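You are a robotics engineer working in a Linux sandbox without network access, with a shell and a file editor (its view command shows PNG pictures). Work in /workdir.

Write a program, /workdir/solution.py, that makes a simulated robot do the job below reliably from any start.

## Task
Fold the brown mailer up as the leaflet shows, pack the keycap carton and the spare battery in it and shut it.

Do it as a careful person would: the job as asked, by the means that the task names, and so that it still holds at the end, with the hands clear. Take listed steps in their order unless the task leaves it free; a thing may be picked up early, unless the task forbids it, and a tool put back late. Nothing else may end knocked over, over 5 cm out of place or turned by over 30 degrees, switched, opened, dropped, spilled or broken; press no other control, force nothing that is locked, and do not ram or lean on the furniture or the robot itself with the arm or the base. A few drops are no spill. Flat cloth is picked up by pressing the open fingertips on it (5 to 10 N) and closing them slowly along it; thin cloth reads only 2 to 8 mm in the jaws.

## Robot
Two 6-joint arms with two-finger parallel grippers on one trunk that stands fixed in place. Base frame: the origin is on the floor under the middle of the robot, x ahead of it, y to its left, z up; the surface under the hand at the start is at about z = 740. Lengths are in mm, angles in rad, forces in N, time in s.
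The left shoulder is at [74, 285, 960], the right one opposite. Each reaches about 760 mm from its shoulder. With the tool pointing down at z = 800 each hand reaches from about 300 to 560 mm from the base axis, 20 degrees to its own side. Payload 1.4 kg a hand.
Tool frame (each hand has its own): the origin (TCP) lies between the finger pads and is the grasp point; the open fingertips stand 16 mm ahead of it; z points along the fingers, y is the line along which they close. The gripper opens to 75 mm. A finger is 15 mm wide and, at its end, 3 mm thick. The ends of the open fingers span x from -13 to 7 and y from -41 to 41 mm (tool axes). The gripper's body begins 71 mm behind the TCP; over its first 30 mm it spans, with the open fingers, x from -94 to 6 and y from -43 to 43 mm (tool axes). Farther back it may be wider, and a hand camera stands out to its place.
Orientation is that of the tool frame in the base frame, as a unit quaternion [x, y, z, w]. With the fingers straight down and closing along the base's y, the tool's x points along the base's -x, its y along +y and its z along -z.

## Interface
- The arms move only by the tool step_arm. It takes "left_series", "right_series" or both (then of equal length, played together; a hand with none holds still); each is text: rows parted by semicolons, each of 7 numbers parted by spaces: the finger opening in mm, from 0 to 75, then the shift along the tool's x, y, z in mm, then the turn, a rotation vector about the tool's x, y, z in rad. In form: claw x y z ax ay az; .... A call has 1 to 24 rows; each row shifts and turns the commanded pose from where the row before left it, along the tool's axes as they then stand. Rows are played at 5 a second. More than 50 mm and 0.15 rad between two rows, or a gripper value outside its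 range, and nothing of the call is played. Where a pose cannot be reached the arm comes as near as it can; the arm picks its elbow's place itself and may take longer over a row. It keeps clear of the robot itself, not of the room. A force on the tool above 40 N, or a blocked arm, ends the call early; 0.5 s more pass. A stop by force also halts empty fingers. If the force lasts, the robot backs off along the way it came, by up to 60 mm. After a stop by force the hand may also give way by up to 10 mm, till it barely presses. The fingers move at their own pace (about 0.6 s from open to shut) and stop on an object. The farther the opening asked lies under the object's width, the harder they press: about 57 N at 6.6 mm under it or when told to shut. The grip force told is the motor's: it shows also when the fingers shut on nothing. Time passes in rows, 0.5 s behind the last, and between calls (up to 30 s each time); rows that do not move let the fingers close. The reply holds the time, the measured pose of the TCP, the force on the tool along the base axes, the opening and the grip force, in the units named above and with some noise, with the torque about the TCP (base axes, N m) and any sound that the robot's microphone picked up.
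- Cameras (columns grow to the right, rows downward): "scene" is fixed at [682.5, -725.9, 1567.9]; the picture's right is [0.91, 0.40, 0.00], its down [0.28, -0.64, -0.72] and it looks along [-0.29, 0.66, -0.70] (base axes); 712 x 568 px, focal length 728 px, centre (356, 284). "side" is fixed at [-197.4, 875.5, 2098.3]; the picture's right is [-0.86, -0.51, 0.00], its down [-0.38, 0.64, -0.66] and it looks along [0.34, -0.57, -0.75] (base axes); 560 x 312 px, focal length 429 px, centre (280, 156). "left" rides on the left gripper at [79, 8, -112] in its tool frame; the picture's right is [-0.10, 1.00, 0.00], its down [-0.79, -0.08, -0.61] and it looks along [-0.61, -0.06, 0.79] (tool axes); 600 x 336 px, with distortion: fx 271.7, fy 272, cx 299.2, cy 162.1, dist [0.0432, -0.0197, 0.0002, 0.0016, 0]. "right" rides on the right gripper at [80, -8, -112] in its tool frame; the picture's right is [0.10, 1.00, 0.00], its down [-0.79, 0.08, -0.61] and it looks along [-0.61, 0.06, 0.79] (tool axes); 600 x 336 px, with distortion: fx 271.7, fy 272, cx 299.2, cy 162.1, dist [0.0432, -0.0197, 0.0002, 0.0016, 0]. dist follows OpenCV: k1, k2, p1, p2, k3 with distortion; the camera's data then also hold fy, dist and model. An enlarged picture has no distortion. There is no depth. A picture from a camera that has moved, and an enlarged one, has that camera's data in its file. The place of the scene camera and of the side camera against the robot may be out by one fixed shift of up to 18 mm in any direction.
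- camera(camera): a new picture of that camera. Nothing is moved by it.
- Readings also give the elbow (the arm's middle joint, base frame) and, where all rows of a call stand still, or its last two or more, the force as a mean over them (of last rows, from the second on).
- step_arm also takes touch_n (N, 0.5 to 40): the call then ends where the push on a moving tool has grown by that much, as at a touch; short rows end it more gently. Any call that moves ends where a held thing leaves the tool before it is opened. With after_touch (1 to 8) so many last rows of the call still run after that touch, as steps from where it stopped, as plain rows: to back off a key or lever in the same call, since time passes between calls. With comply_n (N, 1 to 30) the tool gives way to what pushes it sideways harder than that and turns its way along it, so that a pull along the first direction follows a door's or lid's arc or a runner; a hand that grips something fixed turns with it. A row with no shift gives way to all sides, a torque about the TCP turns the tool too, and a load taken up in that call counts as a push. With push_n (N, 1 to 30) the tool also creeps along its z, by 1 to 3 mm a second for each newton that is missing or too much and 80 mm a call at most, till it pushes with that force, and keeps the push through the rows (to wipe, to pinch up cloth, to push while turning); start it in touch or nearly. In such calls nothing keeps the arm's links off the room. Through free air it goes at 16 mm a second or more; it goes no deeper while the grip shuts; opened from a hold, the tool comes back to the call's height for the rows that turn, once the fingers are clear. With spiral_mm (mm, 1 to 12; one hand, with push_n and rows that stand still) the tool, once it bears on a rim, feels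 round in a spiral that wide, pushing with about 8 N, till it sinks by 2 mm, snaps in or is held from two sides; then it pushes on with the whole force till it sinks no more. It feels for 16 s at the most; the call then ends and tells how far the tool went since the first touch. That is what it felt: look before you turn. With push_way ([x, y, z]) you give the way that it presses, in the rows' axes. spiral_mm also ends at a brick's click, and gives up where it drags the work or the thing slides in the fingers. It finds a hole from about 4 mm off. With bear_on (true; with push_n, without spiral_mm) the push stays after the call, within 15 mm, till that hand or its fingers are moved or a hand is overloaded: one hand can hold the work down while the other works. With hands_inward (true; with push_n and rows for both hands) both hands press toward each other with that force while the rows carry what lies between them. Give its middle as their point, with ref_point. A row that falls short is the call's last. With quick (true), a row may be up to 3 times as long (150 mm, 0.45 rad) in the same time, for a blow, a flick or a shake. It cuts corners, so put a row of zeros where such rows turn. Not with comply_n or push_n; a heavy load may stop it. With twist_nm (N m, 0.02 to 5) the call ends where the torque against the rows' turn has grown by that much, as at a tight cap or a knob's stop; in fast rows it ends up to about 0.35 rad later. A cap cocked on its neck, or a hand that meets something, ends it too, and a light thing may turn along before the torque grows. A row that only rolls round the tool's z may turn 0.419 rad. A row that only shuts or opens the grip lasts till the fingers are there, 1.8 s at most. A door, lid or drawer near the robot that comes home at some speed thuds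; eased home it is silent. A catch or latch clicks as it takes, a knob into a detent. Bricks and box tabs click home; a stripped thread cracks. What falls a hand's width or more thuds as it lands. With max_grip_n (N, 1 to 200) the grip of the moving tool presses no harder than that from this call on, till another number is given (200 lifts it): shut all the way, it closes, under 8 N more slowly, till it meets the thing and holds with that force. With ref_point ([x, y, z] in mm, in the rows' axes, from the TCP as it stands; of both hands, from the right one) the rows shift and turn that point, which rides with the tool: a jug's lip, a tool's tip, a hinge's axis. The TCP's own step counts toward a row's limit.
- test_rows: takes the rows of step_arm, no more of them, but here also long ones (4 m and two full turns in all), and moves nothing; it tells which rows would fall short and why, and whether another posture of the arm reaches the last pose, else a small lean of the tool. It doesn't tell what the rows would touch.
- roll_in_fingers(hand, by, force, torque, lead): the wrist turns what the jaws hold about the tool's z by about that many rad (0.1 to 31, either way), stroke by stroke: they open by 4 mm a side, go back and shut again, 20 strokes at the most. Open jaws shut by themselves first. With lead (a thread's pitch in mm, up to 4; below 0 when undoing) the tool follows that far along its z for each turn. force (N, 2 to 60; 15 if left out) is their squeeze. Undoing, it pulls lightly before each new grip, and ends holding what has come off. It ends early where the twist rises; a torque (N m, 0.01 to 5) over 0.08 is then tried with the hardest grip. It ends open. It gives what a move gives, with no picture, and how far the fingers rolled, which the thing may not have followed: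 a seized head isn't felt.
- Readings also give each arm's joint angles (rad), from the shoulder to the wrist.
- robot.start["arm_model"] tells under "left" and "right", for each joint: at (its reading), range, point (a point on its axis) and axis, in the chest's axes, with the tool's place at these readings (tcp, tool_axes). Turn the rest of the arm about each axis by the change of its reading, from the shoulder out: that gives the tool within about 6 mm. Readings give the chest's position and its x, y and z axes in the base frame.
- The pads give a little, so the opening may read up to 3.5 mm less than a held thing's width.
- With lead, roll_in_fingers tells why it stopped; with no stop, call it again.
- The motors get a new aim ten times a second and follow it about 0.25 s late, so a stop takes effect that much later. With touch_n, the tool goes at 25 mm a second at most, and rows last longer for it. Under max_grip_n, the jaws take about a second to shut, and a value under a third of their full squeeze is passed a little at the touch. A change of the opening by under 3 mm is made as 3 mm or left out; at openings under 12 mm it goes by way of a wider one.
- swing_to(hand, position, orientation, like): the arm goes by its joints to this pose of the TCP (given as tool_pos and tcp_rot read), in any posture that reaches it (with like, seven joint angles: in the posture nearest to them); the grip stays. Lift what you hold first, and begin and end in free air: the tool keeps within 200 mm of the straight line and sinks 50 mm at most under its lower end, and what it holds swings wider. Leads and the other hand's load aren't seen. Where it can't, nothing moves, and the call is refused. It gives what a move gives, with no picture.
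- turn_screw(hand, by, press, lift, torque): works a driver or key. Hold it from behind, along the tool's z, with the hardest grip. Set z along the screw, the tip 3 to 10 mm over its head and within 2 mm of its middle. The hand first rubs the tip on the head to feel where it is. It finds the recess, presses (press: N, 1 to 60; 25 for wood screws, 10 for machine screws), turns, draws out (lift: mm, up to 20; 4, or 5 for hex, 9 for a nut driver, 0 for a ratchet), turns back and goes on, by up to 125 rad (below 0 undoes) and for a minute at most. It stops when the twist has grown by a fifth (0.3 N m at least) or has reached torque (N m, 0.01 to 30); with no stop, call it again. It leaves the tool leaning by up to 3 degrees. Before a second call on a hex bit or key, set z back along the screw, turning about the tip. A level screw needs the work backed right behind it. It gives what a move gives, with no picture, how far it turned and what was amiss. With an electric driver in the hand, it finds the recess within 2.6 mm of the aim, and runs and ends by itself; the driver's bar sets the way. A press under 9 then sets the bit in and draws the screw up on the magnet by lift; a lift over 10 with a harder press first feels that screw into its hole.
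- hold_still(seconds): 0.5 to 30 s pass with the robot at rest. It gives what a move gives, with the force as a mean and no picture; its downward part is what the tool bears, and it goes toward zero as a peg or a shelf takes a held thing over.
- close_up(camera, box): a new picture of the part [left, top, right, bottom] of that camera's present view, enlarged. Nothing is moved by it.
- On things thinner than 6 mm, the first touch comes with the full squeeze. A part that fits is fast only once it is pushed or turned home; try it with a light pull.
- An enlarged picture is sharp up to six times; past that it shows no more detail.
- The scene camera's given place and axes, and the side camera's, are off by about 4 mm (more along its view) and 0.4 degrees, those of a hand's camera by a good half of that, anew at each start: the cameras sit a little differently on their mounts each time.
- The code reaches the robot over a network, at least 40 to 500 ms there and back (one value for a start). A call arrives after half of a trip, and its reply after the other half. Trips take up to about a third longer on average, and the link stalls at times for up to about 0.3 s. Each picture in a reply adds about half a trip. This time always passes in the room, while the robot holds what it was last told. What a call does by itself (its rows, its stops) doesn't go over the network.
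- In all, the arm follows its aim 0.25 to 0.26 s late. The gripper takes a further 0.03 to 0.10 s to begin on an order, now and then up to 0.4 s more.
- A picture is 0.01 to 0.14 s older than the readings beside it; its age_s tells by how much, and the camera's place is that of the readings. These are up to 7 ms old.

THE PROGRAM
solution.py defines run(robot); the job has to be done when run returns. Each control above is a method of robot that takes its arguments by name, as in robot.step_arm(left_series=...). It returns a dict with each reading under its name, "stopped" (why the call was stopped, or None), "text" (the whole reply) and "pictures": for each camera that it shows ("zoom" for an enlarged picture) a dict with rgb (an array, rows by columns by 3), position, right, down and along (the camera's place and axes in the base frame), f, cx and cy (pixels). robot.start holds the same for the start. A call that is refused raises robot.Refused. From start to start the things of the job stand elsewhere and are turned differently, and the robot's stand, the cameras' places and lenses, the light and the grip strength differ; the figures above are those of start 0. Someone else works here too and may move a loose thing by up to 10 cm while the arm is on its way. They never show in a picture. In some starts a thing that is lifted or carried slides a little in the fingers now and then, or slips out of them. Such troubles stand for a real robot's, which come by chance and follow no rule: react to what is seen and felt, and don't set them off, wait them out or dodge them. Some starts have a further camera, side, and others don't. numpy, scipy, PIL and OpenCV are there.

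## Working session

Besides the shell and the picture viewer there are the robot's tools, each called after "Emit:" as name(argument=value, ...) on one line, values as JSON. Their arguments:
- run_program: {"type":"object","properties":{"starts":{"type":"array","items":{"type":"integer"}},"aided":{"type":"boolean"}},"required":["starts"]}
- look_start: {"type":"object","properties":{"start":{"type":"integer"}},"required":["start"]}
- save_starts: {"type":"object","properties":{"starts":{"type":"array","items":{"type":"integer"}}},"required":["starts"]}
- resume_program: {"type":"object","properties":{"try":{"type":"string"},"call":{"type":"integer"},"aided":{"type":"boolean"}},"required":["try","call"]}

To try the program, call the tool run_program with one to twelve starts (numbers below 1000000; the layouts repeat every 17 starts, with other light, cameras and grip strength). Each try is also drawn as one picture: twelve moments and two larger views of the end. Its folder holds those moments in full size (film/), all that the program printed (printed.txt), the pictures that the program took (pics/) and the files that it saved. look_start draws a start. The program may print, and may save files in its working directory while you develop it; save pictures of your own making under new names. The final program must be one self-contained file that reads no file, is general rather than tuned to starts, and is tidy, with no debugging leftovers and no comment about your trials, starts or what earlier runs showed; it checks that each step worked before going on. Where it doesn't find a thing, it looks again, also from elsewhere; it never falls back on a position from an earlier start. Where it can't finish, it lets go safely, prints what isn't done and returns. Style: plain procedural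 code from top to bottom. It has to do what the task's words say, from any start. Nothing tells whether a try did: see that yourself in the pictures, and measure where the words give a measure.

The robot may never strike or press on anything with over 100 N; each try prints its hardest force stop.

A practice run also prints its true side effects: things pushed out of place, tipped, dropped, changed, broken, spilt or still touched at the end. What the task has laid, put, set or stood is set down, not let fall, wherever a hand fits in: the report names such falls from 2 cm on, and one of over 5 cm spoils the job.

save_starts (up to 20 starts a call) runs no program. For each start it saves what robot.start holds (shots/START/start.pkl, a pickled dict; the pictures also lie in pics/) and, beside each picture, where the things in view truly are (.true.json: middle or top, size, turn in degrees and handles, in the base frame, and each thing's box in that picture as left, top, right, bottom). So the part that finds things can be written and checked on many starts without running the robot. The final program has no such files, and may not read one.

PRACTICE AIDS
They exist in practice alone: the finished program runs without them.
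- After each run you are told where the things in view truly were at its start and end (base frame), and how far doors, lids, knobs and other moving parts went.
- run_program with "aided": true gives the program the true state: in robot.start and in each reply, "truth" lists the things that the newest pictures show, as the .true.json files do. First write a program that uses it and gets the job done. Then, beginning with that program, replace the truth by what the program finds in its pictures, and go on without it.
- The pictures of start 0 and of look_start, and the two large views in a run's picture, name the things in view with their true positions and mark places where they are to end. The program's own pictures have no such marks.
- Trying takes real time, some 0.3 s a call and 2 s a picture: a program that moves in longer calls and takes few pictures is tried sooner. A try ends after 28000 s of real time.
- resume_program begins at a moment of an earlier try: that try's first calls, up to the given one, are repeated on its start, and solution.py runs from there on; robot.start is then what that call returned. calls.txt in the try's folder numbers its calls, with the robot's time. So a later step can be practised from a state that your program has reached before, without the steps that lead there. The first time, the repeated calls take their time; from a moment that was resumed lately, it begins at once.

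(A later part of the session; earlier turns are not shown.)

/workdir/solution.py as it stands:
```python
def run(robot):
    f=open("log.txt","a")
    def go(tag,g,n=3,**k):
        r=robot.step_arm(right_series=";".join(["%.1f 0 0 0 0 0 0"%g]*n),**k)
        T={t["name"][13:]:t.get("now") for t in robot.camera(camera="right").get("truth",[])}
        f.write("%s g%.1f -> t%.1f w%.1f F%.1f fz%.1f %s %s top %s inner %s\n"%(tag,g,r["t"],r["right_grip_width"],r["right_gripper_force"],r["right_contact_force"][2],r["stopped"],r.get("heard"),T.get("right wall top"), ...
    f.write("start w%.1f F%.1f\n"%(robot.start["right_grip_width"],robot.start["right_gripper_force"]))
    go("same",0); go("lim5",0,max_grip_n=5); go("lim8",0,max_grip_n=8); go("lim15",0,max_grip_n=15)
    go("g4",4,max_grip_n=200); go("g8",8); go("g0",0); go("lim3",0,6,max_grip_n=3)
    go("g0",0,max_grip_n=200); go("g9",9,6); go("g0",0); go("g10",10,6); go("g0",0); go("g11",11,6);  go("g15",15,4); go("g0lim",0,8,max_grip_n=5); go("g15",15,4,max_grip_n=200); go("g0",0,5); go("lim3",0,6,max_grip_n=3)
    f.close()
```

Emit:
resume_program(try="124_start138", call=220, aided=true)

```text
start 138: the program ran to its end; ended at 493 s after 38 calls; force stops 1, the hardest at 40 N; side effects: spares box is still touched; spares box right side is still touched; spares box right inner is still touched; spares box right roll is still touched; picture: runs/126_start138/film.png
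truly, at the start (base frame, mm): brown mailer middle [425.0, -9.0, 741.0], turned -160.0 degrees; keycap carton middle [435.0, -382.0, 748.0], turned 26.0 degrees; brown mailer inside top [427.0, -13.0, 743.0], turned -160.0 degrees; spare battery middle [436.0, 187.0, 749.0], turned 63.0 degrees; test card middle [80.0, 540.0, 850.0], turned 3.0 degrees; brown mailer right lid wing middle [389.0, -201.0, 741.0], turned to 0.0 degrees (shut 90.0, open 0.0); pass stamp middle [-50.0, 640.0, 889.0], turned 0.0 degrees; bench screwdriver middle [60.0, 770.0, 865.0], turned 12.0 degrees; brown mailer tuck flap middle [509.0, -241.0, 741.0], turned to -0.0 degrees (shut 90.0, open 0.0); brown mailer right back ear middle [351.0, -124.0, 741.0], turned to 0.0 degrees (shut 90.0, open 0.0)
truly, at the end (base frame, mm): brown mailer middle [389.0, 0.0, 741.0], turned -89.0 degrees; keycap carton middle [435.0, -382.0, 748.0], turned 26.0 degrees; brown mailer inside top [393.0, 0.0, 743.0], turned -89.0 degrees; spare battery middle [373.0, 333.0, 749.0], turned 0.0 degrees; brown mailer right outer wall middle [390.0, -88.0, 772.0], turned to 89.6 degrees (shut 90.0, open 0.0); brown mailer right inner wall middle [390.0, -82.0, 773.0], turned to 93.6 degrees (shut 90.0, open 0.0); brown mailer right back ear middle [421.0, -84.0, 771.0], turned to 89.5 degrees (shut 90.0, open 0.0); brown mailer right wall top middle [390.0, -85.0, 803.0], turned to 86.9 degrees (shut 90.0, open 0.0); brown mailer right front ear middle [359.0, -85.0, 771.0], turned to 89.5 degrees (shut 90.0, open 0.0); brown mailer left front ear middle [357.0, 83.0, 771.0], turned to 95.9 degrees (shut 90.0, open 0.0); brown mailer left back ear middle [419.0, 86.0, 771.0], turned to 88.5 degrees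 (shut 90.0, open 0.0); brown mailer front wall middle [334.0, 0.0, 772.0], turned to 88.1 degrees (shut 90.0, open 0.0); brown mailer back wall middle [444.0, 1.0, 772.0], turned to 88.0 degrees (shut 90.0, open 0.0); brown mailer left outer wall middle [388.0, 119.0, 742.0], turned to 0.1 degrees (shut 90.0, open 0.0); brown mailer right lid wing middle [465.0, -98.0, 852.0], turned to 0.8 degrees (shut 90.0, open 0.0); brown mailer left wall top middle [387.0, 153.0, 742.0], turned to -0.1 degrees (shut 90.0, open 0.0)
truly, parts that move: brown mailer right lid wing turns from 90 (shut) to 0 (open) degrees: 0 at the start, -0.1 to 8 on the way, 0.8 at the end; brown mailer tuck flap turns from 90 (shut) to 0 (open) degrees: -0 at the start, -1.1 to 0.1 on the way, -1.1 at the end; brown mailer right back ear turns from 90 (shut) to 0 (open) degrees: 0 at the start, -25.9 to 155.5 on the way, 89.5 at the end; brown mailer lid turns from 90 (shut) to 0 (open) degrees: -0 at the start, -41.8 to 13.9 on the way, -18 at the end; brown mailer back wall turns from 90 (shut) to 0 (open) degrees: -0 at the start, -0 to 145.8 on the way, 88 at the end; brown mailer right inner wall turns from 90 (shut) to 0 (open) degrees: -0 at the start, -0 to 111.5 on the way, 93.6 at the end; brown mailer right wall top turns from 90 (shut) to 0 (open) degrees: -0 at the start, -0.2 to 92.9 on the way, 86.9 at the end; brown mailer front wall turns from 90 (shut) to 0 (open) degrees: 0 at the start, 0 to 144.9 on the way, 88.1 at the end
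```

```bash
cd /workdir && cat runs/126_start138/log.txt
```

```text
start w8.4 F38.2
same g0.0 -> t457.4 w8.4 F37.2 fz7.8 None None top 68.6 inner 111.5
lim5 g0.0 -> t459.1 w8.4 F37.8 fz7.6 None None top 68.6 inner 111.5
lim8 g0.0 -> t460.7 w8.4 F37.7 fz6.9 None None top 68.6 inner 111.5
lim15 g0.0 -> t462.3 w8.4 F38.1 fz8.6 None None top 68.6 inner 111.5
g4 g4.0 -> t463.9 w8.4 F37.9 fz6.4 None None top 68.6 inner 111.5
g8 g8.0 -> t465.5 w8.4 F38.0 fz7.4 None None top 68.6 inner 111.5
g0 g0.0 -> t467.1 w8.4 F37.5 fz6.6 None None top 68.6 inner 111.5
lim3 g0.0 -> t469.3 w8.4 F38.0 fz6.7 None None top 68.6 inner 111.5
g0 g0.0 -> t471.0 w8.4 F38.0 fz6.4 None None top 68.6 inner 111.5
g9 g9.0 -> t473.8 w9.8 F1.9 fz4.7 None None top 79.4 inner 100.9
g0 g0.0 -> t475.6 w8.4 F55.6 fz5.2 None None top 80.0 inner 100.4
g10 g10.0 -> t477.8 w10.6 F1.6 fz4.5 None click, click top 82.7 inner 97.6
g0 g0.0 -> t479.4 w8.7 F56.0 fz6.8 None None top 83.0 inner 97.5
g11 g11.0 -> t481.6 w12.0 F3.0 fz7.3 None None top 84.7 inner 95.7
g15 g15.0 -> t483.4 w14.8 F0.0 fz6.6 None None top 84.7 inner 94.7
g0lim g0.0 -> t486.4 w9.5 F6.3 fz5.5 None None top 85.6 inner 94.8
g15 g15.0 -> t488.5 w15.4 F0.0 fz5.9 None None top 85.3 inner 94.0
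g0 g0.0 -> t490.7 w8.7 F56.0 fz6.8 None None top 86.9 inner 93.6
lim3 g0.0 -> t492.9 w9.2 F6.8 fz6.5 None None top 86.9 inner 93.6
```

```bash
cd /workdir && ls && cat dev/mk.sh && wc -l src/* && grep -n "def " src/f_fold.py
```

```text
dev
pics
runs
shots
solution.py
src
start0
tools
# usage: mk.sh "FIX=1; PEEK={}; UNTIL=[]; RESUME=0"   (no argument: the plain program)
cd /workdir; cat src/*.py > solution.py
if [ -n "$1" ]; then cat dev/z_debug.py >> solution.py; echo "FIX=1; PEEK={}; UNTIL=[]; RESUME=0; $1" >> solution.py; fi
python3 -c "import ast;ast.parse(open('solution.py').read())"; wc -l solution.py
  385 src/a_base.py
   74 src/b_model.py
  247 src/c_see.py
  194 src/d_look.py
  118 src/e_table.py
  315 src/f_fold.py
  221 src/g_pack.py
  155 src/h_shut.py
  129 src/i_run.py
 1838 total
6:def rest():
14:def come_away():
22:def recover():
31:def hold_down(p, R, above=90):
37:def brace(push, rows=4):
41:def let_go(above=90):
45:def panel(name, **angles):
50:def swung(out, angle):
56:def edge_way(flap, angle, press, lift, rock=24, yaw=4, deep=0, beyond=0, z=0, down=0, grip=62, back=7, **pace):
65:def catch_edge(flap, press, attempt):
79:def raise_front(attempt):
80:    def spring(angle):
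84:    def over(angle, r, push=0, grip=34, mm=8):
118:def lid_height():
123:def raise_back(_):
130:    def edge(off, z, press=0, down=0, **pace):
133:    def lift(angle, x, r, press=0, push=0, z=0, mm=8):
137:    def under(angle, x, r, press=0, push=0, z=0, R=ori(0, 35, 22), mm=12):
177:def fold_ears(attempt):
178:    def behind(wall, angle, r, up, lean_x, lean_y, push=0):
197:def straighten_walls():
199:    def wing(back, x=100, off=5, push=0):
203:    def front(angle, r, off, push=0, x=60):
219:def lift_side_flap(attempt):
235:def side_finger(which, x, z, lean, grip=0, push=ZERO):
241:def roll_side_wall(attempt):
243:    def outside(angle, r, lean, push=0, grip=0):
247:    def rolled(angle, lean, grip, push_x, push_z, r=45):
276:def lock_side_wall():
278:    def palm(z, grip, push, lean=0, x=85, **pace):
297:def build_side(attempt):
```

```bash
cd /workdir && cat src/f_fold.py
```

```text
# ---------------------------------------------------------------- folding

LID_BACK = (-45, 21)


def rest():
    """Both hands go to where they are clear of the mailer and their cameras see it."""
    move(options=dict(max_grip_n=200),
         work=[way([115, -20, 145], ori(-15, 14, -5), 0)], hold=[way([-115, -20, 145], ori(195, -14, -5), 0)])
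    anchor()
    S["trail"] = []


def come_away():
    """The hands go straight up and over to their rest."""
    lift_off()
    go_round(hand("work"), way([150, -20, 160], ori(-15, 14, -5), 0))
    go_round(hand("hold"), way([-150, -20, 160], ori(195, -14, -5), 0))
    rest()


def recover():
    """After a trouble the hands come to rest, if they can by the way that they came."""
    try:
        back_out()
        rest()
    except Trouble:
        come_away()


def hold_down(p, R, above=90):
    """The holding hand's way down onto the point p, on which it then presses."""
    S["hold"] = way(p, R)
    return [way(p + above * UP, R, 0), way(p + 10 * UP, R), way(p, R, mm=5), brace(ZERO)]


def brace(push, rows=4):
    return dict(S["hold"], push=work_axes() @ push - 16 * UP, rows=rows)


def let_go(above=90):
    return [dict(S["hold"], p=S["hold"]["p"] + z * UP) for z in (0, 12, above)]


def panel(name, **angles):
    """The turn and shift of a wall or the lid in the mailer's frame."""
    return folded({**{crease: angle(crease) for crease in ("front", "back", "lid")}, **angles})[name]


def swung(out, angle):
    """Directions along and across a flap that points out when flat and is raised by angle."""
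    c, s = cos_sin(angle)
    return out * c + UP * s, UP * c - out * s


def edge_way(flap, angle, press, lift, rock=24, yaw=4, deep=0, beyond=0, z=0, down=0, grip=62, back=7, **pace):
    """The outer finger's pad against a flap's far edge, pressing toward the crease and lifting."""
    out, along = flap["out"], flap["along"]
    R = turn(cross(out, along), yaw) @ tilt(tilt(frame(-UP, along), along, rock), out, back)
    radial, across = swung(out, angle)
    return way(flap["crease"] + z * UP + radial * (flap["reach"] + beyond), R, grip, fingertip(R, out, grip / 2) + [6.5, 0, -deep],
               across * lift - radial * press - UP * down, on_pad=True, **pace)


def catch_edge(flap, press, attempt):
    """Feels for the table, presses the pad against the flat card's edge and rocks it, so that the edge rides up onto the pad."""
    touch = edge_way(flap, 0, 0, 0, 0, -9, beyond=8, z=-9 - attempt, mm=4)
    move(work=[edge_way(flap, 0, 0, 0, 0, -9, beyond=10, z=10)])
    floats = np.clip(where("work", touch["at"])[2] - 10, -2, 5)
    move(work=[touch])
    z = max(where("work", touch["at"])[2], -4) - floats - 0.5 - 1.5 * attempt
    move(hold=[brace(flap["out"] * press / 2, 6)],
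         work=[edge_way(flap, 0, 0, 0, 0, -9, beyond=6, z=z, down=2, rows=1), edge_way(flap, 0, 3, 0, 0, -9, z=z, down=2, rows=3),
               edge_way(flap, 0, press, 0, 0, -9, z=z, down=2, rows=3)])
    move(work=[edge_way(flap, 0, press, 0, 24, -9, z=z, down=3, rows=8)])
    move(work=[edge_way(flap, 0, press, 0, z=z, down=2, rows=5)])


def raise_front(attempt):
    def spring(angle):
        """The share of its full resistance that the wall gives at this angle: less, where it has been bent before."""
        return np.clip((angle - now) / (0.67 * now + 8), 0, 1)

    def over(angle, r, push=0, grip=34, mm=8):
        radial, across = swung(-EY, angle)
        return way([63, -54, 0] + (r - 3 * attempt) * radial, R, grip, fingertip(R, -EY, grip / 2) + 6 * EX, push * across, mm=mm, on_pad=True)

    flap, now, R = dict(crease=np.array([55, -54, 0]), out=-EY, along=EX, reach=60), angle("front"), ori(0, 30, -5)
    leant = tilt(ori(-107), [-1, 0.3, 0], 35)
    holding = hold_down(np.array([-14, 38, 2]), leant, 50)
    suspect({"front": (0, 111), "left front ear": (-24, 6), "right front ear": (-24, 6)})
    move(hold=[way([-120, 30, 100], leant)])
    if now < 15:
        swing(work=edge_way(flap, 0, 0, 0, 0, -9, beyond=10, z=35))
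        move(hold=holding)
        catch_edge(flap, 8, attempt)
        move(work=[edge_way(flap, 6, 8, 1.8, deep=5, rows=3), edge_way(flap, 16, 8, 4.4, deep=5, rows=3),
                   edge_way(flap, 30, 7, 4.6, deep=5, rows=4), edge_way(flap, 55, 4, 4.6, 26, 0, 8, rows=5)])
        expect({"front": 50})
        glance({"front": (0, 75)})
        if angle("front") < 30:
            raise Trouble("the front wall's edge slipped off the finger")
    else:
        behind = min(now - 10, 55)
        swing(work=edge_way(flap, behind, 0, 0, 26, 0, 8, 8, z=50))
        move(hold=holding)
        move(work=[edge_way(flap, behind, 0, 0, 26, 0, 8, 8, mm=10),
                   edge_way(flap, 55, 2 * spring(55), 4.6 * spring(55), 26, 0, 14, mm=5)])
    move(hold=[brace(-3 * EY)],
         work=[edge_way(flap, 70, 1, 4.5 * spring(70), 28, 0, 14, grip=55, mm=5), over(90, 43, 5 * spring(90), 40)])
    move(work=[over(120, 44, 5.3 * spring(120)), over(128, 46, 6.5, mm=4), over(144, 48, 10.5, mm=1.5)])
    wait(12)
    move(hold=[brace(ZERO)], work=[over(130, 48, 2), over(100, 50), over(80, 52), over(80, 105, mm=20)])
    move(hold=let_go(), work=[way([150, -20, 120], R)])
    expect({"front": 86, "left front ear": -11, "right front ear": -11})


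def lid_height():
    Q, t = panel("lid")
    return (Q @ [80, 212, 1.5] + t)[2]


def raise_back(_):
    out, along = heading(70.4), heading(-19.6)
    point, leant, upright = np.array([-8, -16, 2]), ori(180, -20, -26), ori(180, -20, -5)
    holding = [way(point + [0, 3, 10], upright), way(point + [0, 0, 8], leant)] + hold_down(point, leant)[2:]
    R = tilt(tilt(frame(-UP, along), along, 10), out, 5)
    pad = fingertip(R, out, 31) + 6 * EX

    def edge(off, z, press=0, down=0, **pace):
        return way([96, 207, z] + out * off, R, 62, pad, -out * press - UP * down, **pace)

    def lift(angle, x, r, press=0, push=0, z=0, mm=8):
        radial, across = swung(EY, angle)
        return way([x, 54, z] + r * radial, R, 62, pad, push * across - press * (radial + 0.35 * EX), mm=mm)

    def under(angle, x, r, press=0, push=0, z=0, R=ori(0, 35, 22), mm=12):
        radial, across = swung(EY, angle)
        return way([x, 54, z] + r * radial, R, 0, fingertip(R, -EY, 2.5), push * across - press * radial, mm=mm)

    suspect({"front": (54, 99), "back": (0, 111), "lid": LID_BACK, "left back ear": (-24, 6), "right back ear": (-24, 6)})
    swing(hold=way(point + [-25, 5, 80], upright, 0), work=way([170, 120, 110], R, 0))
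    move(hold=holding)
    if lid_height() < 12:
        move(work=[edge(8, 35), edge(8, 6), edge(8, -1, mm=4), edge(-1, -1, mm=4)])
        move(hold=[brace(2 * out)], work=[edge(-2, -1, 3, 7, rows=4), edge(-2, -1, 5, 2, rows=3), edge(-2, -1, 5, rows=2)])
        move(work=[lift(angle, 95, 150, 4.8, 1.7, -1, 4) for angle in (10, 25, 40)])
        move(hold=[brace(ZERO)], work=[lift(22, 95, 153, 1, 0.5, -2), lift(15, 98, 160), lift(15, 108, 165)])
        expect({"back": 8})
        glance({"back": (0, 24)})
        if lid_height() < 8:
            raise Trouble("the lid's edge slipped off the finger")
    low, start = tilt(frame(-UP, along), along, 35), np.clip(angle("back") - 12, 8, 55)
    stages = [(25, 83, 156, 4, 1.5, -16, low, 6), (45, 83, 154, 3, 1.5, -16, low, 8), (60, 83, 152, 2, 1.5, -16, low),
              (75, 83, 135, 1, 1.5, 0, ori(0, 35, 0)), (90, 83, 130, 1, 1.5), (105, 80, 115, 1, 1.7), (115, 70, 85, 1, 2.3),
              (122, 62, 55, 1, 3.5), (142, 62, 55, 0, 10, 0, ori(0, 35, 22), 2.5)]
    move(work=[under(start + 12, 110 + 1.4 * (start - 8), 180, R=low, mm=20), under(start, 105, 170, z=-16, R=low, mm=15),
               under(start, 85, 160, z=-16, R=low, mm=8), under(start, 83, 158, 4, z=-16, R=low, mm=8)])
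    move(work=[under(*stage) for stage in stages if stage[0] > start])
    wait(12)
    move(work=[under(125, 62, 55, 0, 2, mm=8), under(95, 62, 55, mm=8), under(60, 62, 55, mm=15), under(60, 170, 60, mm=40),
               way([190, 50, 70], ori(0, 35, 0)), way([180, -10, 110], ori(0, 25, -8))])
    move(hold=[S["hold"], way(point + [0, 3, 8], leant),
               way([-30, -5, 10], ori(180, -25, -10)), way([-60, -5, 90], ori(180, -25, -10))])
    expect({"front": angle("front") - 10, "back": 82, "lid": -20, "left back ear": -11, "right back ear": -11})


# For each ear: its angle, how far out and up it is pushed, the hand's lean toward X and Y, and the push.
EAR_STROKES = {
    "back": [(-14, 95, 22, 28, 18), (-38, 46, 18, 28, 22), (-10, 38, 18, 28, 25, 1), (35, 37, 18, 34, 10, 2),
             (80, 37, 18, 35, -10, 2.3), (120, 37, 18, 30, -20, 2.3), (150, 37, 18, 30, -28, 2.3)],
    "front": [(-22, 95, 30, 30, -5), (-42, 48, 20, 30, -10), (-10, 38, 18, 30, -18, 1), (35, 37, 18, 34, -12, 2),
              (80, 37, 18, 35, 0, 2.3), (120, 37, 18, 35, 10, 2.3), (145, 37, 18, 35, 14, 2.3)]}
EAR_FOLDED = 80


def fold_ears(attempt):
    def behind(wall, angle, r, up, lean_x, lean_y, push=0):
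        (Q, t), (radial, across) = panel(wall), swung(EX, angle)
        point = [85, (54 + up) * (1 if wall == "back" else -1), 1.5] + r * radial
        return way(np.maximum(Q @ point + t, [-np.inf, -np.inf, 12]), ori(-160, lean_x, lean_y), 0, push=push * Q @ across)

    suspect({"front": (48, 99), "back": (48, 99), "lid": LID_BACK, "front ear": (-15, 120), "back ear": (-15, 120)})
    move(hold=hold_down(np.array([-46, -3, 2]), ori(180, -20, -8)),
         work=[way([180, -10, 110], ori(-30, 25, -8)), way([200, 0, 70], ori(-100, 25, 0)), way([190, 30, 45], ori(-160, 28, 10))])
    for wall, strokes in EAR_STROKES.items():
        if angle(wall + " ear") < EAR_FOLDED:
            move(work=[behind(wall, *stroke) for stroke in strokes[:2]])
            move(10, work=[behind(wall, *stroke) for stroke in strokes[2:]])
            wait(4 + 6 * attempt)
            move(14, work=[behind(wall, *stroke[:5]) for stroke in strokes[5:3:-1]]
                 + [behind(wall, 60, 60, 25, *strokes[4][3:5]), behind(wall, 35, 100, 40, *strokes[4][3:5])])
            expect({wall + " ear": 86})
    move(hold=let_go(), work=[way([190, -30, 100], ori(-90, 25, 0)), way([170, -10, 110], ori(0, 25, -8))])


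def straighten_walls():
    """Folding the ears has bent both walls outward; this pushes them upright again."""
    def wing(back, x=100, off=5, push=0):
        Q, t = panel("lid", back=back)
        return way(Q @ [x, 205, 1.5] + t + [0, off, -18], ori(0, 35, -8), 0, push=-push * EY)

    def front(angle, r, off, push=0, x=60):
        radial, across = swung(-EY, angle)
        return way([x, -54, 1.5] + r * radial + off * across, ori(0, 35, -8), 0, push=push * across)

    if angle("back") < 82:
        now = angle("back")
        move(work=[way([200, 40, 110], ori(0, 35, -8)), wing(now, 150, 20), wing(now, 100, 20)])
        move(12, work=[wing(now), wing(max(now, 78), push=0.5), wing(92, push=1.5), wing(75), wing(75, 165)])
        expect({"back": 83})
    if angle("front") < 82:
        move(work=[way([190, -20, 90], ori(0, 35, -8)), front(55, 55, -8, x=140), front(55, 50, -8)])
        move(12, work=[front(75, 48, -6, 1), front(90, 48, -6, 3), front(60, 50, -8), front(55, 55, -8, x=140)])
        expect({"front": 85})
    move(work=[way([200, -30, 100], ori(0, 35, -8))])


def lift_side_flap(attempt):
    flap = dict(crease=np.array([88.3, -8, 0]), out=EX, along=-EY, reach=127)
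    move(work=[edge_way(flap, 0, 0, 0, 0, -9, beyond=10, z=45)])
    catch_edge(flap, 5.5, attempt)
    move(work=[edge_way(flap, 4, 4.2, 0.8, deep=5, back=9, rows=3), edge_way(flap, 14, 2.8, 1.4, deep=5, back=15, rows=4),
               edge_way(flap, 30, 2.2, 1.5, deep=7, back=18, rows=5), edge_way(flap, 55, 1.2, 1.5, 26, 0, 10, back=15, rows=6)])
    expect({"outer": 47, "top": 11, "inner": 10})
    glance({"outer": (0, 66)})
    if angle("outer") < 25:
        suspect({"front ear": (-15, 120), "back ear": (-15, 120)})
        raise Trouble("the side flap has not come up")
    move(hold=[brace(EX)], work=[edge_way(flap, 85, 0, 1.5, 26, 0, 14, -3, back=12, rows=6)])
    move(15, work=[edge_way(flap, 65, 0, 0, 26, 0, 14, -1, back=12), edge_way(flap, 50, 0, 0, 26, 0, 0, 23, back=12)])
    expect({"outer": 37, "top": 2, "inner": 1})


def side_finger(which, x, z, lean, grip=0, push=ZERO):
    """One fingertip of the hand that reaches over the side wall from the front: the inner (-1) or the outer one (1)."""
    R = ori(-90, lean, -25)
    return way([x, 4, z], R, grip, fingertip(R, which * EX, grip / 2), push, on_pad=True)


def roll_side_wall(attempt):
    """The fingers push the side flap upright; then, opening, they roll its end over and down."""
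    def outside(angle, r, lean, push=0, grip=0):
        radial, across = swung(EX, angle)
        return side_finger(1 if grip else -1, *([88.3, 0, 1.5] + r * radial - 3 * across)[::2], lean, grip, push * across)

    def rolled(angle, lean, grip, push_x, push_z, r=45):
        radial, across = swung(EX, 90 + angle)
        point = [88.3 - 6.8 * angle / 150, 0, 62.5] + r * radial - 2 * across
        return side_finger(-1, *point[::2], lean, grip, np.array([push_x, 0, push_z]))

    now, low = angle("outer"), max(39 - 3 * attempt, 33)
    suspect({"outer": (0, 96), "top": (0, 90)})
    if angle("top") > 30:
        move(work=[side_finger(1, 200, 110, 35, 75), side_finger(1, 180, 35, 35, 75), outside(max(now - 15, 14), 60, 35, 0, 75)])
        move(10, work=[outside(max(now, 30), 50, 35, 2, 75), outside(max(now, 70), 46, 35, 3, 75),
                       outside(90, 46, 35, 3.5, 75), outside(90, 44, 20, 3, 68)])
    else:
        move(work=[way([215, 0, 130], ori(-90, 25, -25), 0), outside(now - 22, 135, 28), outside(now - 14, 105, 28)])
        move(12, work=[outside(now, 105, 28, 1), outside(70, 64 + low, 25, 1.6), outside(90, 61 + low, 22, 2)])
        move(6, work=[rolled(20, 18, 12, -3.4, -1.3, low), rolled(45, 14, 43, -2.6, -2.7, low),
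                      rolled(65, 12, 62, -1.5, -3.4, low + 2), rolled(90, 12, 62, 0, -3.5)])
        expect({"outer": 85, "top": 86, "inner": 14})
        glance({"outer": (45, 93), "top": (0, 90)})
        if angle("top") < 45:
            move(15, work=[side_finger(-1, 60, 150, 12, 70)])
            move(hold=let_go())
            S["trail"] = []
            expect({"outer": 38, "top": 8, "inner": 1})
            raise Trouble("the side flap has slipped between the fingers")
    suspect({"top": (45, 90), "inner": (45, 108)})
    move(8, work=[rolled(105, 11, 56, -1, -3.4), rolled(120, 10, 50, -1.5, -3),
                  rolled(135, 9, 42, -2, -2.5), rolled(150, 8, 32, -2.5, -2)])


def lock_side_wall():
    """The fingers pinch the rolled wall together and the palm presses it down, so that its tabs click into the floor."""
    def palm(z, grip, push, lean=0, x=85, **pace):
        return way([x, y, z], ori(-90, lean, -45), grip, at, push, **pace)

    at, y = np.array([6, 0, -58]), -22
    move(5, work=[palm(69, 29, [-2, 1.5, -1], x=77), palm(69, 29, [-2, 1.5, -1], x=77, rows=2)])
    y = where("work", at)[1]
    move(work=[palm(67, 15, ZERO, x=82, rows=2), palm(67, 15, ZERO, x=82, rows=2)])
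    move(work=[palm(67, 0, ZERO, x=84, rows=1), palm(67, 0, ZERO, rows=4)])
    for press in (6, 15, 19, 22):
        if S["clicks"] < 2:
            move(options=dict(max_grip_n=3), work=[palm(64, 0, -press * UP, rows=4), palm(64, 0, -press * UP, rows=2)])
    presses = (12, 12, 21, 21) if S["clicks"] >= 2 else (21, 21, 21)
    move(options=dict(max_grip_n=200), work=[palm(64, 22, -press * UP, -2, rows=3) for press in presses])
    move(hold=[brace(ZERO, 6)], work=[palm(66, 22, ZERO, rows=6), palm(70, 32, ZERO, rows=2), way([85, 0, 90], ori(-90, 0, -25))])


SIDE_WALL = ("front ear", "back ear", "outer", "top", "inner")


def build_side(attempt):
    flat = angle("outer") < 20 and angle("top") < 30
    if flat and min(angle("front ear"), angle("back ear")) < 62:
        return fold_ears(attempt)
    suspect({"lid": LID_BACK, "outer": (0, 60)})
    move(hold=hold_down(np.array([-28, 0, 2]), ori(180, -32, -3)), work=[way([180, -10, 130], ori(0, 25, -8))])
    if flat:
        straighten_walls()
        lift_side_flap(attempt)
    roll_side_wall(attempt)
    try:
        lock_side_wall()
    finally:
        if S["clicks"] >= 2:
            S["locked"] |= {named(name) for name in SIDE_WALL}
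            expect(dict.fromkeys(SIDE_WALL + ("front", "back"), 90))
    move(hold=let_go(), work=[way([140, -10, 130], ori(-45, 20, -15))])
```

```bash
cd /workdir && cat src/a_base.py
```

```text
"""Fold the brown mailer, pack the keycap carton and the spare battery in it and shut it.

Lengths are in mm, forces in N and angles in degrees, except joint angles (rad). The mailer's frame has its origin
under the middle of its floor, X along the floor's long side and Y toward the lid. Work is described for the right
end of the mailer and mirrored for the left end: the "work" hand is the one at that end, the other one is "hold".
"""
from contextlib import suppress

import cv2
import numpy as np
from scipy.spatial import cKDTree
from scipy.spatial.transform import Rotation

HANDS = ("left", "right")
TABLE = 740.0
EX, EY, UP = np.eye(3)
ZERO = np.zeros(3)
TIP = np.array([0.0, 0.0, 16.0])
JOINTS = [0, 1, 3, 4, 5, 6]
STIFFNESS = np.array([80.0, 80.0, 80.0, 10.0, 10.0, 10.0])
FRICTION_LAG = np.radians([0.3, 0.67, 0.6, 0.4, 0.43, 0.36])
GEAR_PLAY = np.radians([0.15, 0.1, 0.1, 0.4, 0.2, 0.07])
GEAR_FLEX = np.radians([0.05, 0.05, 0.12, 0.3, 0.4, 0.3])
AS_DRAWN = np.zeros(6)

S = {}


class Trouble(Exception):
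    """A step did not go as planned."""


# ---------------------------------------------------------------- geometry

def unit(v):
    return np.asarray(v, float) / np.linalg.norm(v)


def cos_sin(angle):
    return np.cos(np.radians(angle)), np.sin(np.radians(angle))


def heading(angle):
    return np.array([*cos_sin(angle), 0.0])


def wrap(angle, period=360):
    return (angle + period / 2) % period - period / 2


def cross(a, b):
    a, b = np.asarray(a, float), np.asarray(b, float)
    return a[..., [1, 2, 0]] * b[..., [2, 0, 1]] - a[..., [2, 0, 1]] * b[..., [1, 2, 0]]


def rot(vector):
    return cv2.Rodrigues(np.asarray(vector, float))[0]


def turn(axis, angle):
    return rot(unit(axis) * np.radians(angle))


def rotvec(R):
    return Rotation.from_matrix(R).as_rotvec()


def frame(z, x):
    z = unit(z)
    x = unit(x - z * np.dot(x, z))
    return np.column_stack([x, cross(z, x), z])


def tilt(R, toward, angle):
    return turn(cross(UP, toward), angle) @ R


def ori(roll, lean_x=0, lean_y=0):
    """The tool pointing down with its camera toward the heading roll, then its wrist leant toward +X and +Y."""
    R = frame(-UP, heading(roll))
    lean = np.tan(np.radians([lean_x, lean_y, 0]))
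    return tilt(R, lean, np.degrees(np.arctan(np.linalg.norm(lean)))) if lean.any() else R


def fingertip(R, toward, off):
    """In tool axes, the point beside the tip's middle on the side that faces toward."""
    return TIP + [0, np.sign(R[:, 1] @ toward) * off, 0]


# ---------------------------------------------------------------- arms

def load_arm(start, h):
    model, chest = start["arm_model"][h], np.array(start["chest position"])
    u, _, v = np.linalg.svd(np.array(model["tool_axes"]).T)
    limits = np.array(model["range"])[JOINTS]
    limits[2, 0] += 0.15
    return dict(at=np.array(model["at"])[JOINTS], limits=limits, points=np.array(model["point"])[JOINTS] + chest,
                axes=[unit(model["axis"][j]) for j in JOINTS], p=np.array(model["tcp"]) + chest, R=u @ v)


def chain(h, q, foot=None):
    """The tool's pose, and a point on and the direction of each joint's axis; foot shifts and turns the whole arm."""
    arm, foot = S["arm"][h], S["x"][SLOT[h]:SLOT[h] + 6] if foot is None else foot
    R, points, axes = rot(np.radians(foot[3:])), [], []
    t = foot[:3] + arm["points"][0] - R @ arm["points"][0]
    for point, axis, angle in zip(arm["points"], arm["axes"], q - arm["at"]):
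        points.append(R @ point + t)
        axes.append(R @ axis)
        Q = rot(axis * angle)
        R, t = R @ Q, t + R @ (point - Q @ point)
    return R @ arm["p"] + t, R @ arm["R"], np.array(points), np.array(axes)


def fk(h, q, foot=None):
    return chain(h, q, foot)[:2]


def ik(h, p, R, q, rounds=40, foot=None):
    limits = S["arm"][h]["limits"]
    for _ in range(rounds):
        now_p, now_R, points, axes = chain(h, q, foot)
        miss = np.r_[p - now_p, 200 * rotvec(R @ now_R.T)]
        if np.linalg.norm(miss) < 0.02:
            break
        J = np.vstack([cross(axes, now_p - points).T, 200 * axes.T])
        for _ in range(3):
            step = np.linalg.solve(J.T @ J + 20 * np.eye(6), J.T @ miss)
            at_limit = (q <= limits[:, 0]) & (step < 0) | (q >= limits[:, 1]) & (step > 0)
            if not at_limit.any():
                break
            J[:, at_limit] = 0
        q = np.clip(q + step * min(1, 0.5 / max(np.abs(step).max(), 1e-9)), limits[:, 0], limits[:, 1])
    return q, np.linalg.norm(miss)


def levers(h, q, at):
    """Joint torque (N m) for each newton at the tool point at."""
    p, R, points, axes = chain(h, q)
    return cross(axes, (p + R @ at - points) / 1000)


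def call(control, **arguments):
    reply = getattr(S["robot"], control)(**arguments)
    S["read"].update(reply)
    S["clicks"] += str(reply.get("heard") or "").count("click")
    return reply


def read_pose(h):
    return np.array(S["read"][h + "_tool_pos"]), Rotation.from_quat(S["read"][h + "_tcp_rot"]).as_matrix()


def read_joints(h):
    return ik(h, *read_pose(h), np.array(S["read"][h + "_joint angles"])[JOINTS], foot=AS_DRAWN)[0]


def offsets(h):
    return np.radians(S["x"][SLOT[h] + 6:SLOT[h] + 12])


def sag(h, q):
    """How far the links give way behind their motors, under their weight and the hand's push."""
    _, R, points, axes = chain(h, q)
    middles = [(points[1] + points[2]) / 2, (points[2] + points[3]) / 2, points[3], points[4], points[5] + 30 * R[:, 2]]
    torque = -levers(h, q, TIP) @ S["push"][h]
    for last, (middle, newtons) in enumerate(zip(middles, (12, 10, 4, 4, 7)), 2):
        torque[:last] -= (cross(axes, middle - points) @ UP)[:last] * newtons / 1000
    return GEAR_FLEX * torque + GEAR_PLAY * np.tanh(torque / 0.06 - S["slide"][h] * [3, 0, 0, 0, 0, 3])


def true_joints(h):
    q = read_joints(h)
    return q + offsets(h) + sag(h, q)


def gap(role):
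    return S["read"][hand(role) + "_grip_width"]


def resync(h):
    S["slide"][h], S["trim"][h], S["push"][h] = np.zeros(6), np.zeros(6), ZERO
    S["q"][h] = S["aim"][h] = true_joints(h)
    S["sent"][h], S["command"][h] = read_joints(h), read_pose(h)


def hand(role):
    return role if role in HANDS else HANDS[(S["side"] > 0) == (role == "work")]


def work_axes():
    return S["frame"][1] * [S["side"], 1, 1]


def use_frame(pose=None):
    """Waypoints are given from now on in this frame; without one, in the mailer's as it was last seen."""
    pose = S["x"][BOX:BOX + 3] if pose is None else pose
    S["frame"] = np.array([pose[0], pose[1], TABLE]), turn(UP, pose[2])


def spot(p, R, grip=None, at=TIP, push=ZERO, **pace):
    """A waypoint in the base frame: the tool point at is at p and pushes on what it touches with the force push."""
    return dict(p=np.array(p, float), R=R, grip=grip, at=np.array(at, float), push=np.array(push, float), **pace)


def way(p, R, grip=None, at=TIP, push=ZERO, **pace):
    """The same in the mailer's frame, mirrored while the left end is worked on."""
    B, mirror = work_axes(), np.array([1, S["side"], 1])
    return spot(S["frame"][0] + B @ p, B @ R * mirror, grip, at * mirror, B @ push, **pace)


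def tip(h, at=TIP):
    p, R = fk(h, true_joints(h))
    return p + R @ at


def where(role, at=TIP):
    return work_axes().T @ (tip(hand(role), at) - S["frame"][0])


def joints_for(h, p, R, at, q):
    """Joint angles near q that bring the tool point at to p; at full stretch the wrist leans toward the shoulder a little."""
    for lean in range(0, 13, 2):
        leant = tilt(R, (S["arm"][h]["points"][0] - p) * [1, 1, 0], lean)
        found, miss = ik(h, p - leant @ at, leant, q)
        if miss < 6:
            return found
    raise Trouble("the %s arm cannot reach" % h)


def straight(h, ways, mm):
    """Joint angles, push and grip for each row of straight lines through the waypoints."""
    track, q, push, grip = [], S["q"][h], S["push"][h], S["grip"][h]
    for w in ways:
        new_grip = grip if w["grip"] is None else w["grip"]
        at = w["at"] + EY * np.sign(w["at"][1]) * (grip - new_grip) / 2 * w.get("on_pad", False)
        p, R = fk(h, q)
        p, swing = p + R @ at, rotvec(w["R"] @ R.T)
        rows = w.get("rows") or int(np.ceil(max(
            np.linalg.norm(w["p"] - p) / w.get("mm", mm) - 0.05, np.linalg.norm(swing) / 0.11,
            np.linalg.norm(w["push"] - push) / 4, abs(new_grip - grip) / 25, 1)))
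        for t in np.arange(1, rows + 1) / rows:
            row_at, row_push = at + (w["at"] - at) * t, push + (w["push"] - push) * t
            q = joints_for(h, p + (w["p"] - p) * t, rot(swing * t) @ R, row_at, q)
            track.append((q, levers(h, q, row_at) @ row_push / STIFFNESS + S["trim"][h], grip + (new_grip - grip) * t, row_push))
        push, grip = w["push"], new_grip
    return track


def send(poses, **options):
    """Plays rows of (position, axes, grip); tells why they stopped, if they did."""
    for first in range(0, len(next(iter(poses.values()))), 24):
        series = {}
        for h, rows in poses.items():
            text = []
            for p, R, grip in rows[first:first + 24]:
                old_p, old_R = S["command"][h]
                text.append("%.1f %.3f %.3f %.3f %.5f %.5f %.5f" % (grip, *old_R.T @ (p - old_p), *rotvec(old_R.T @ R)))
                S["command"][h], S["grip"][h] = (p, R), grip
            series[h + "_series"] = ";".join(text)
        try:
            reply = call("step_arm", **series, **options)
        except S["robot"].Refused as refusal:
            return str(refusal)
        if reply["stopped"] or "out of reach" in reply["text"]:
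            return reply["stopped"] or "out of reach"
    return None


def play(tracks, **options):
    """Commands the joints beyond their goals by what friction and the wanted push will take away."""
    count, poses = max(map(len, tracks.values())), {h: [] for h in tracks}
    idle = {h: [(S["q"][h], S["aim"][h] - S["q"][h], S["grip"][h], S["push"][h])] for h in HANDS}
    rows = [{h: track[min(k, len(track) - 1)] for h, track in {**idle, **tracks}.items()} for k in range(count)]
    for row in rows:
        legs = {}
        for h in tracks:
            (q, give, grip, push), limits = row[h], S["arm"][h]["limits"]
            S["slide"][h] = np.clip(S["slide"][h] + (q + give - S["aim"][h]) / 0.002, -1, 1)
            S["q"][h], S["aim"][h], S["push"][h] = q, q + give, push
            motors = q + give + FRICTION_LAG * S["slide"][h] - offsets(h) - sag(h, q)
            S["sent"][h] = np.clip(motors, limits[:, 0] + 0.01, limits[:, 1] - 0.01)
            (p0, R0), (p1, R1) = (poses[h][-1] if poses[h] else S["command"][h])[:2], fk(h, S["sent"][h], AS_DRAWN)
            legs[h] = p0, R0, p1 - p0, rotvec(R1 @ R0.T), grip
        parts = int(np.ceil(max(max(np.linalg.norm(leg[2]) / 48, np.linalg.norm(leg[3]) / 0.145, 1) for leg in legs.values())))
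        for h, (p0, R0, shift, swing, grip) in legs.items():
            poses[h] += [(p0 + shift * t, rot(swing * t) @ R0, grip) for t in np.arange(1, parts + 1) / parts]
    stop = send(poses, **options)
    if stop:
        S["adrift"] = True
        for h in HANDS:
            resync(h)
        if stop == "out of reach":
            anchor()
        count = np.argmin([sum(np.linalg.norm(row[h][0] - S["q"][h]) for h in HANDS) for row in rows])
    S["trail"] += rows[:count]
    if stop and "held thing" in stop and not S["carrying"]:
        play({h: [row[h] for row in rows[count:]] for h in HANDS}, **options)
    elif stop:
        raise Trouble(stop)


def back_out():
    """Both hands go back along the way they came since their last rest, without pushing."""
    rows = [{h: (S["q"][h], None, S["grip"][h]) for h in HANDS}]
    for row in S["trail"][::-1]:
        if any(abs(row[h][0] - rows[-1][h][0]).max() > 0.02 or abs(row[h][2] - rows[-1][h][2]) > 5 for h in HANDS):
            rows.append(row)
    play({h: [(row[h][0], np.zeros(6), row[h][2], ZERO) for row in rows] for h in HANDS})


def move(mm=30, options={}, **ways):
    """Straight lines through the waypoints given for each hand."""
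    play({hand(role): straight(hand(role), path, mm) for role, path in ways.items()}, **options)


def trim(h, gain=0.7):
    """From now on the joints are commanded farther by a part of what they have fallen short."""
    S["trim"][h] = S["trim"][h] + gain * (S["q"][h] - true_joints(h))


def settle(h, w):
    """To a waypoint in free air, making up for what the soft joints fall short; gives that extra."""
    for _ in range(3):
        p, R = fk(h, S["q"][h])
        extra = np.clip(p + R @ TIP - tip(h), -12, 12)
        move(10, **{h: [dict(w, p=w["p"] + extra)]})
        if np.linalg.norm(w["p"] - tip(h)) < 1.5:
            break
    return extra


def lift_off():
    """Each hand sets down what it still holds, opens a little and rises, as far as it will go."""
    for h in HANDS:
        S["trim"][h], R = np.zeros(6), fk(h, S["q"][h])[1]
        if S["grip"][h] == 0 and gap(h) > 30:
            with suppress(Trouble):
                move(8, **{h: [spot([*tip(h)[:2], TABLE + 5], R)]})
        p = tip(h)
        with suppress(Trouble):
            move(15, **{h: [spot(p, R, min(75, gap(h) + 8), rows=3), spot([*p[:2], max(p[2], TABLE + 140)], R)]})


def anchor():
    """A stop leaves the commanded poses slightly unknown; this sets them anew."""
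    for h in HANDS * S["adrift"]:
        p, R = S["command"][h]
        with suppress(S["robot"].Refused):
            call("swing_to", hand=h, position=p.tolist(), orientation=Rotation.from_matrix(R).as_quat().tolist(),
                 like=S["read"][h + "_joint angles"])
    S["adrift"] = False


def posture(h, w):
    """Joint angles for a waypoint, with the elbow up, and by how much they miss it."""
    arm = S["arm"][h]
    out = w["p"] - arm["points"][0]
    guess = np.array([np.arctan2(out[1], out[0]) * arm["axes"][0][2], 0.8, 1.5, 0.7, 1.57, 0])
    return ik(h, w["p"] - w["R"] @ w["at"], w["R"], guess, 100)


def arc(h, w, bulge=ZERO):
    """Rows to a waypoint that turn the joints evenly, but without sinking on the way; bulge bends the way aside."""
    q, miss = posture(h, w)
    if miss > 6:
        raise Trouble("the %s arm cannot reach" % h)
    poses = [fk(h, between) for between in np.linspace(S["q"][h], q, 9)]
    length = max(max(np.linalg.norm(a[0] - b[0]) / 40, np.linalg.norm(rotvec(a[1].T @ b[1])) / 0.125) for a, b in zip(poses, poses[1:]))
    track, grip = [], S["grip"][h] if w["grip"] is None else w["grip"]
    for t in np.linspace(0, 1, int(8 * length + np.linalg.norm(bulge) / 12) + 2)[1:]:
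        between = S["q"][h] + (q - S["q"][h]) * t
        p, R = fk(h, between)
        p[2] = max(p[2], poses[0][0][2] * (1 - t) + poses[-1][0][2] * t)
        track.append((ik(h, p + bulge * min(1, 4 * t, 4 - 4 * t), R, between)[0], np.zeros(6), grip, ZERO))
    return track


def swing(**goals):
    play({hand(role): arc(hand(role), w) for role, w in goals.items()})


def wait(seconds):
    call("hold_still", seconds=seconds)
```

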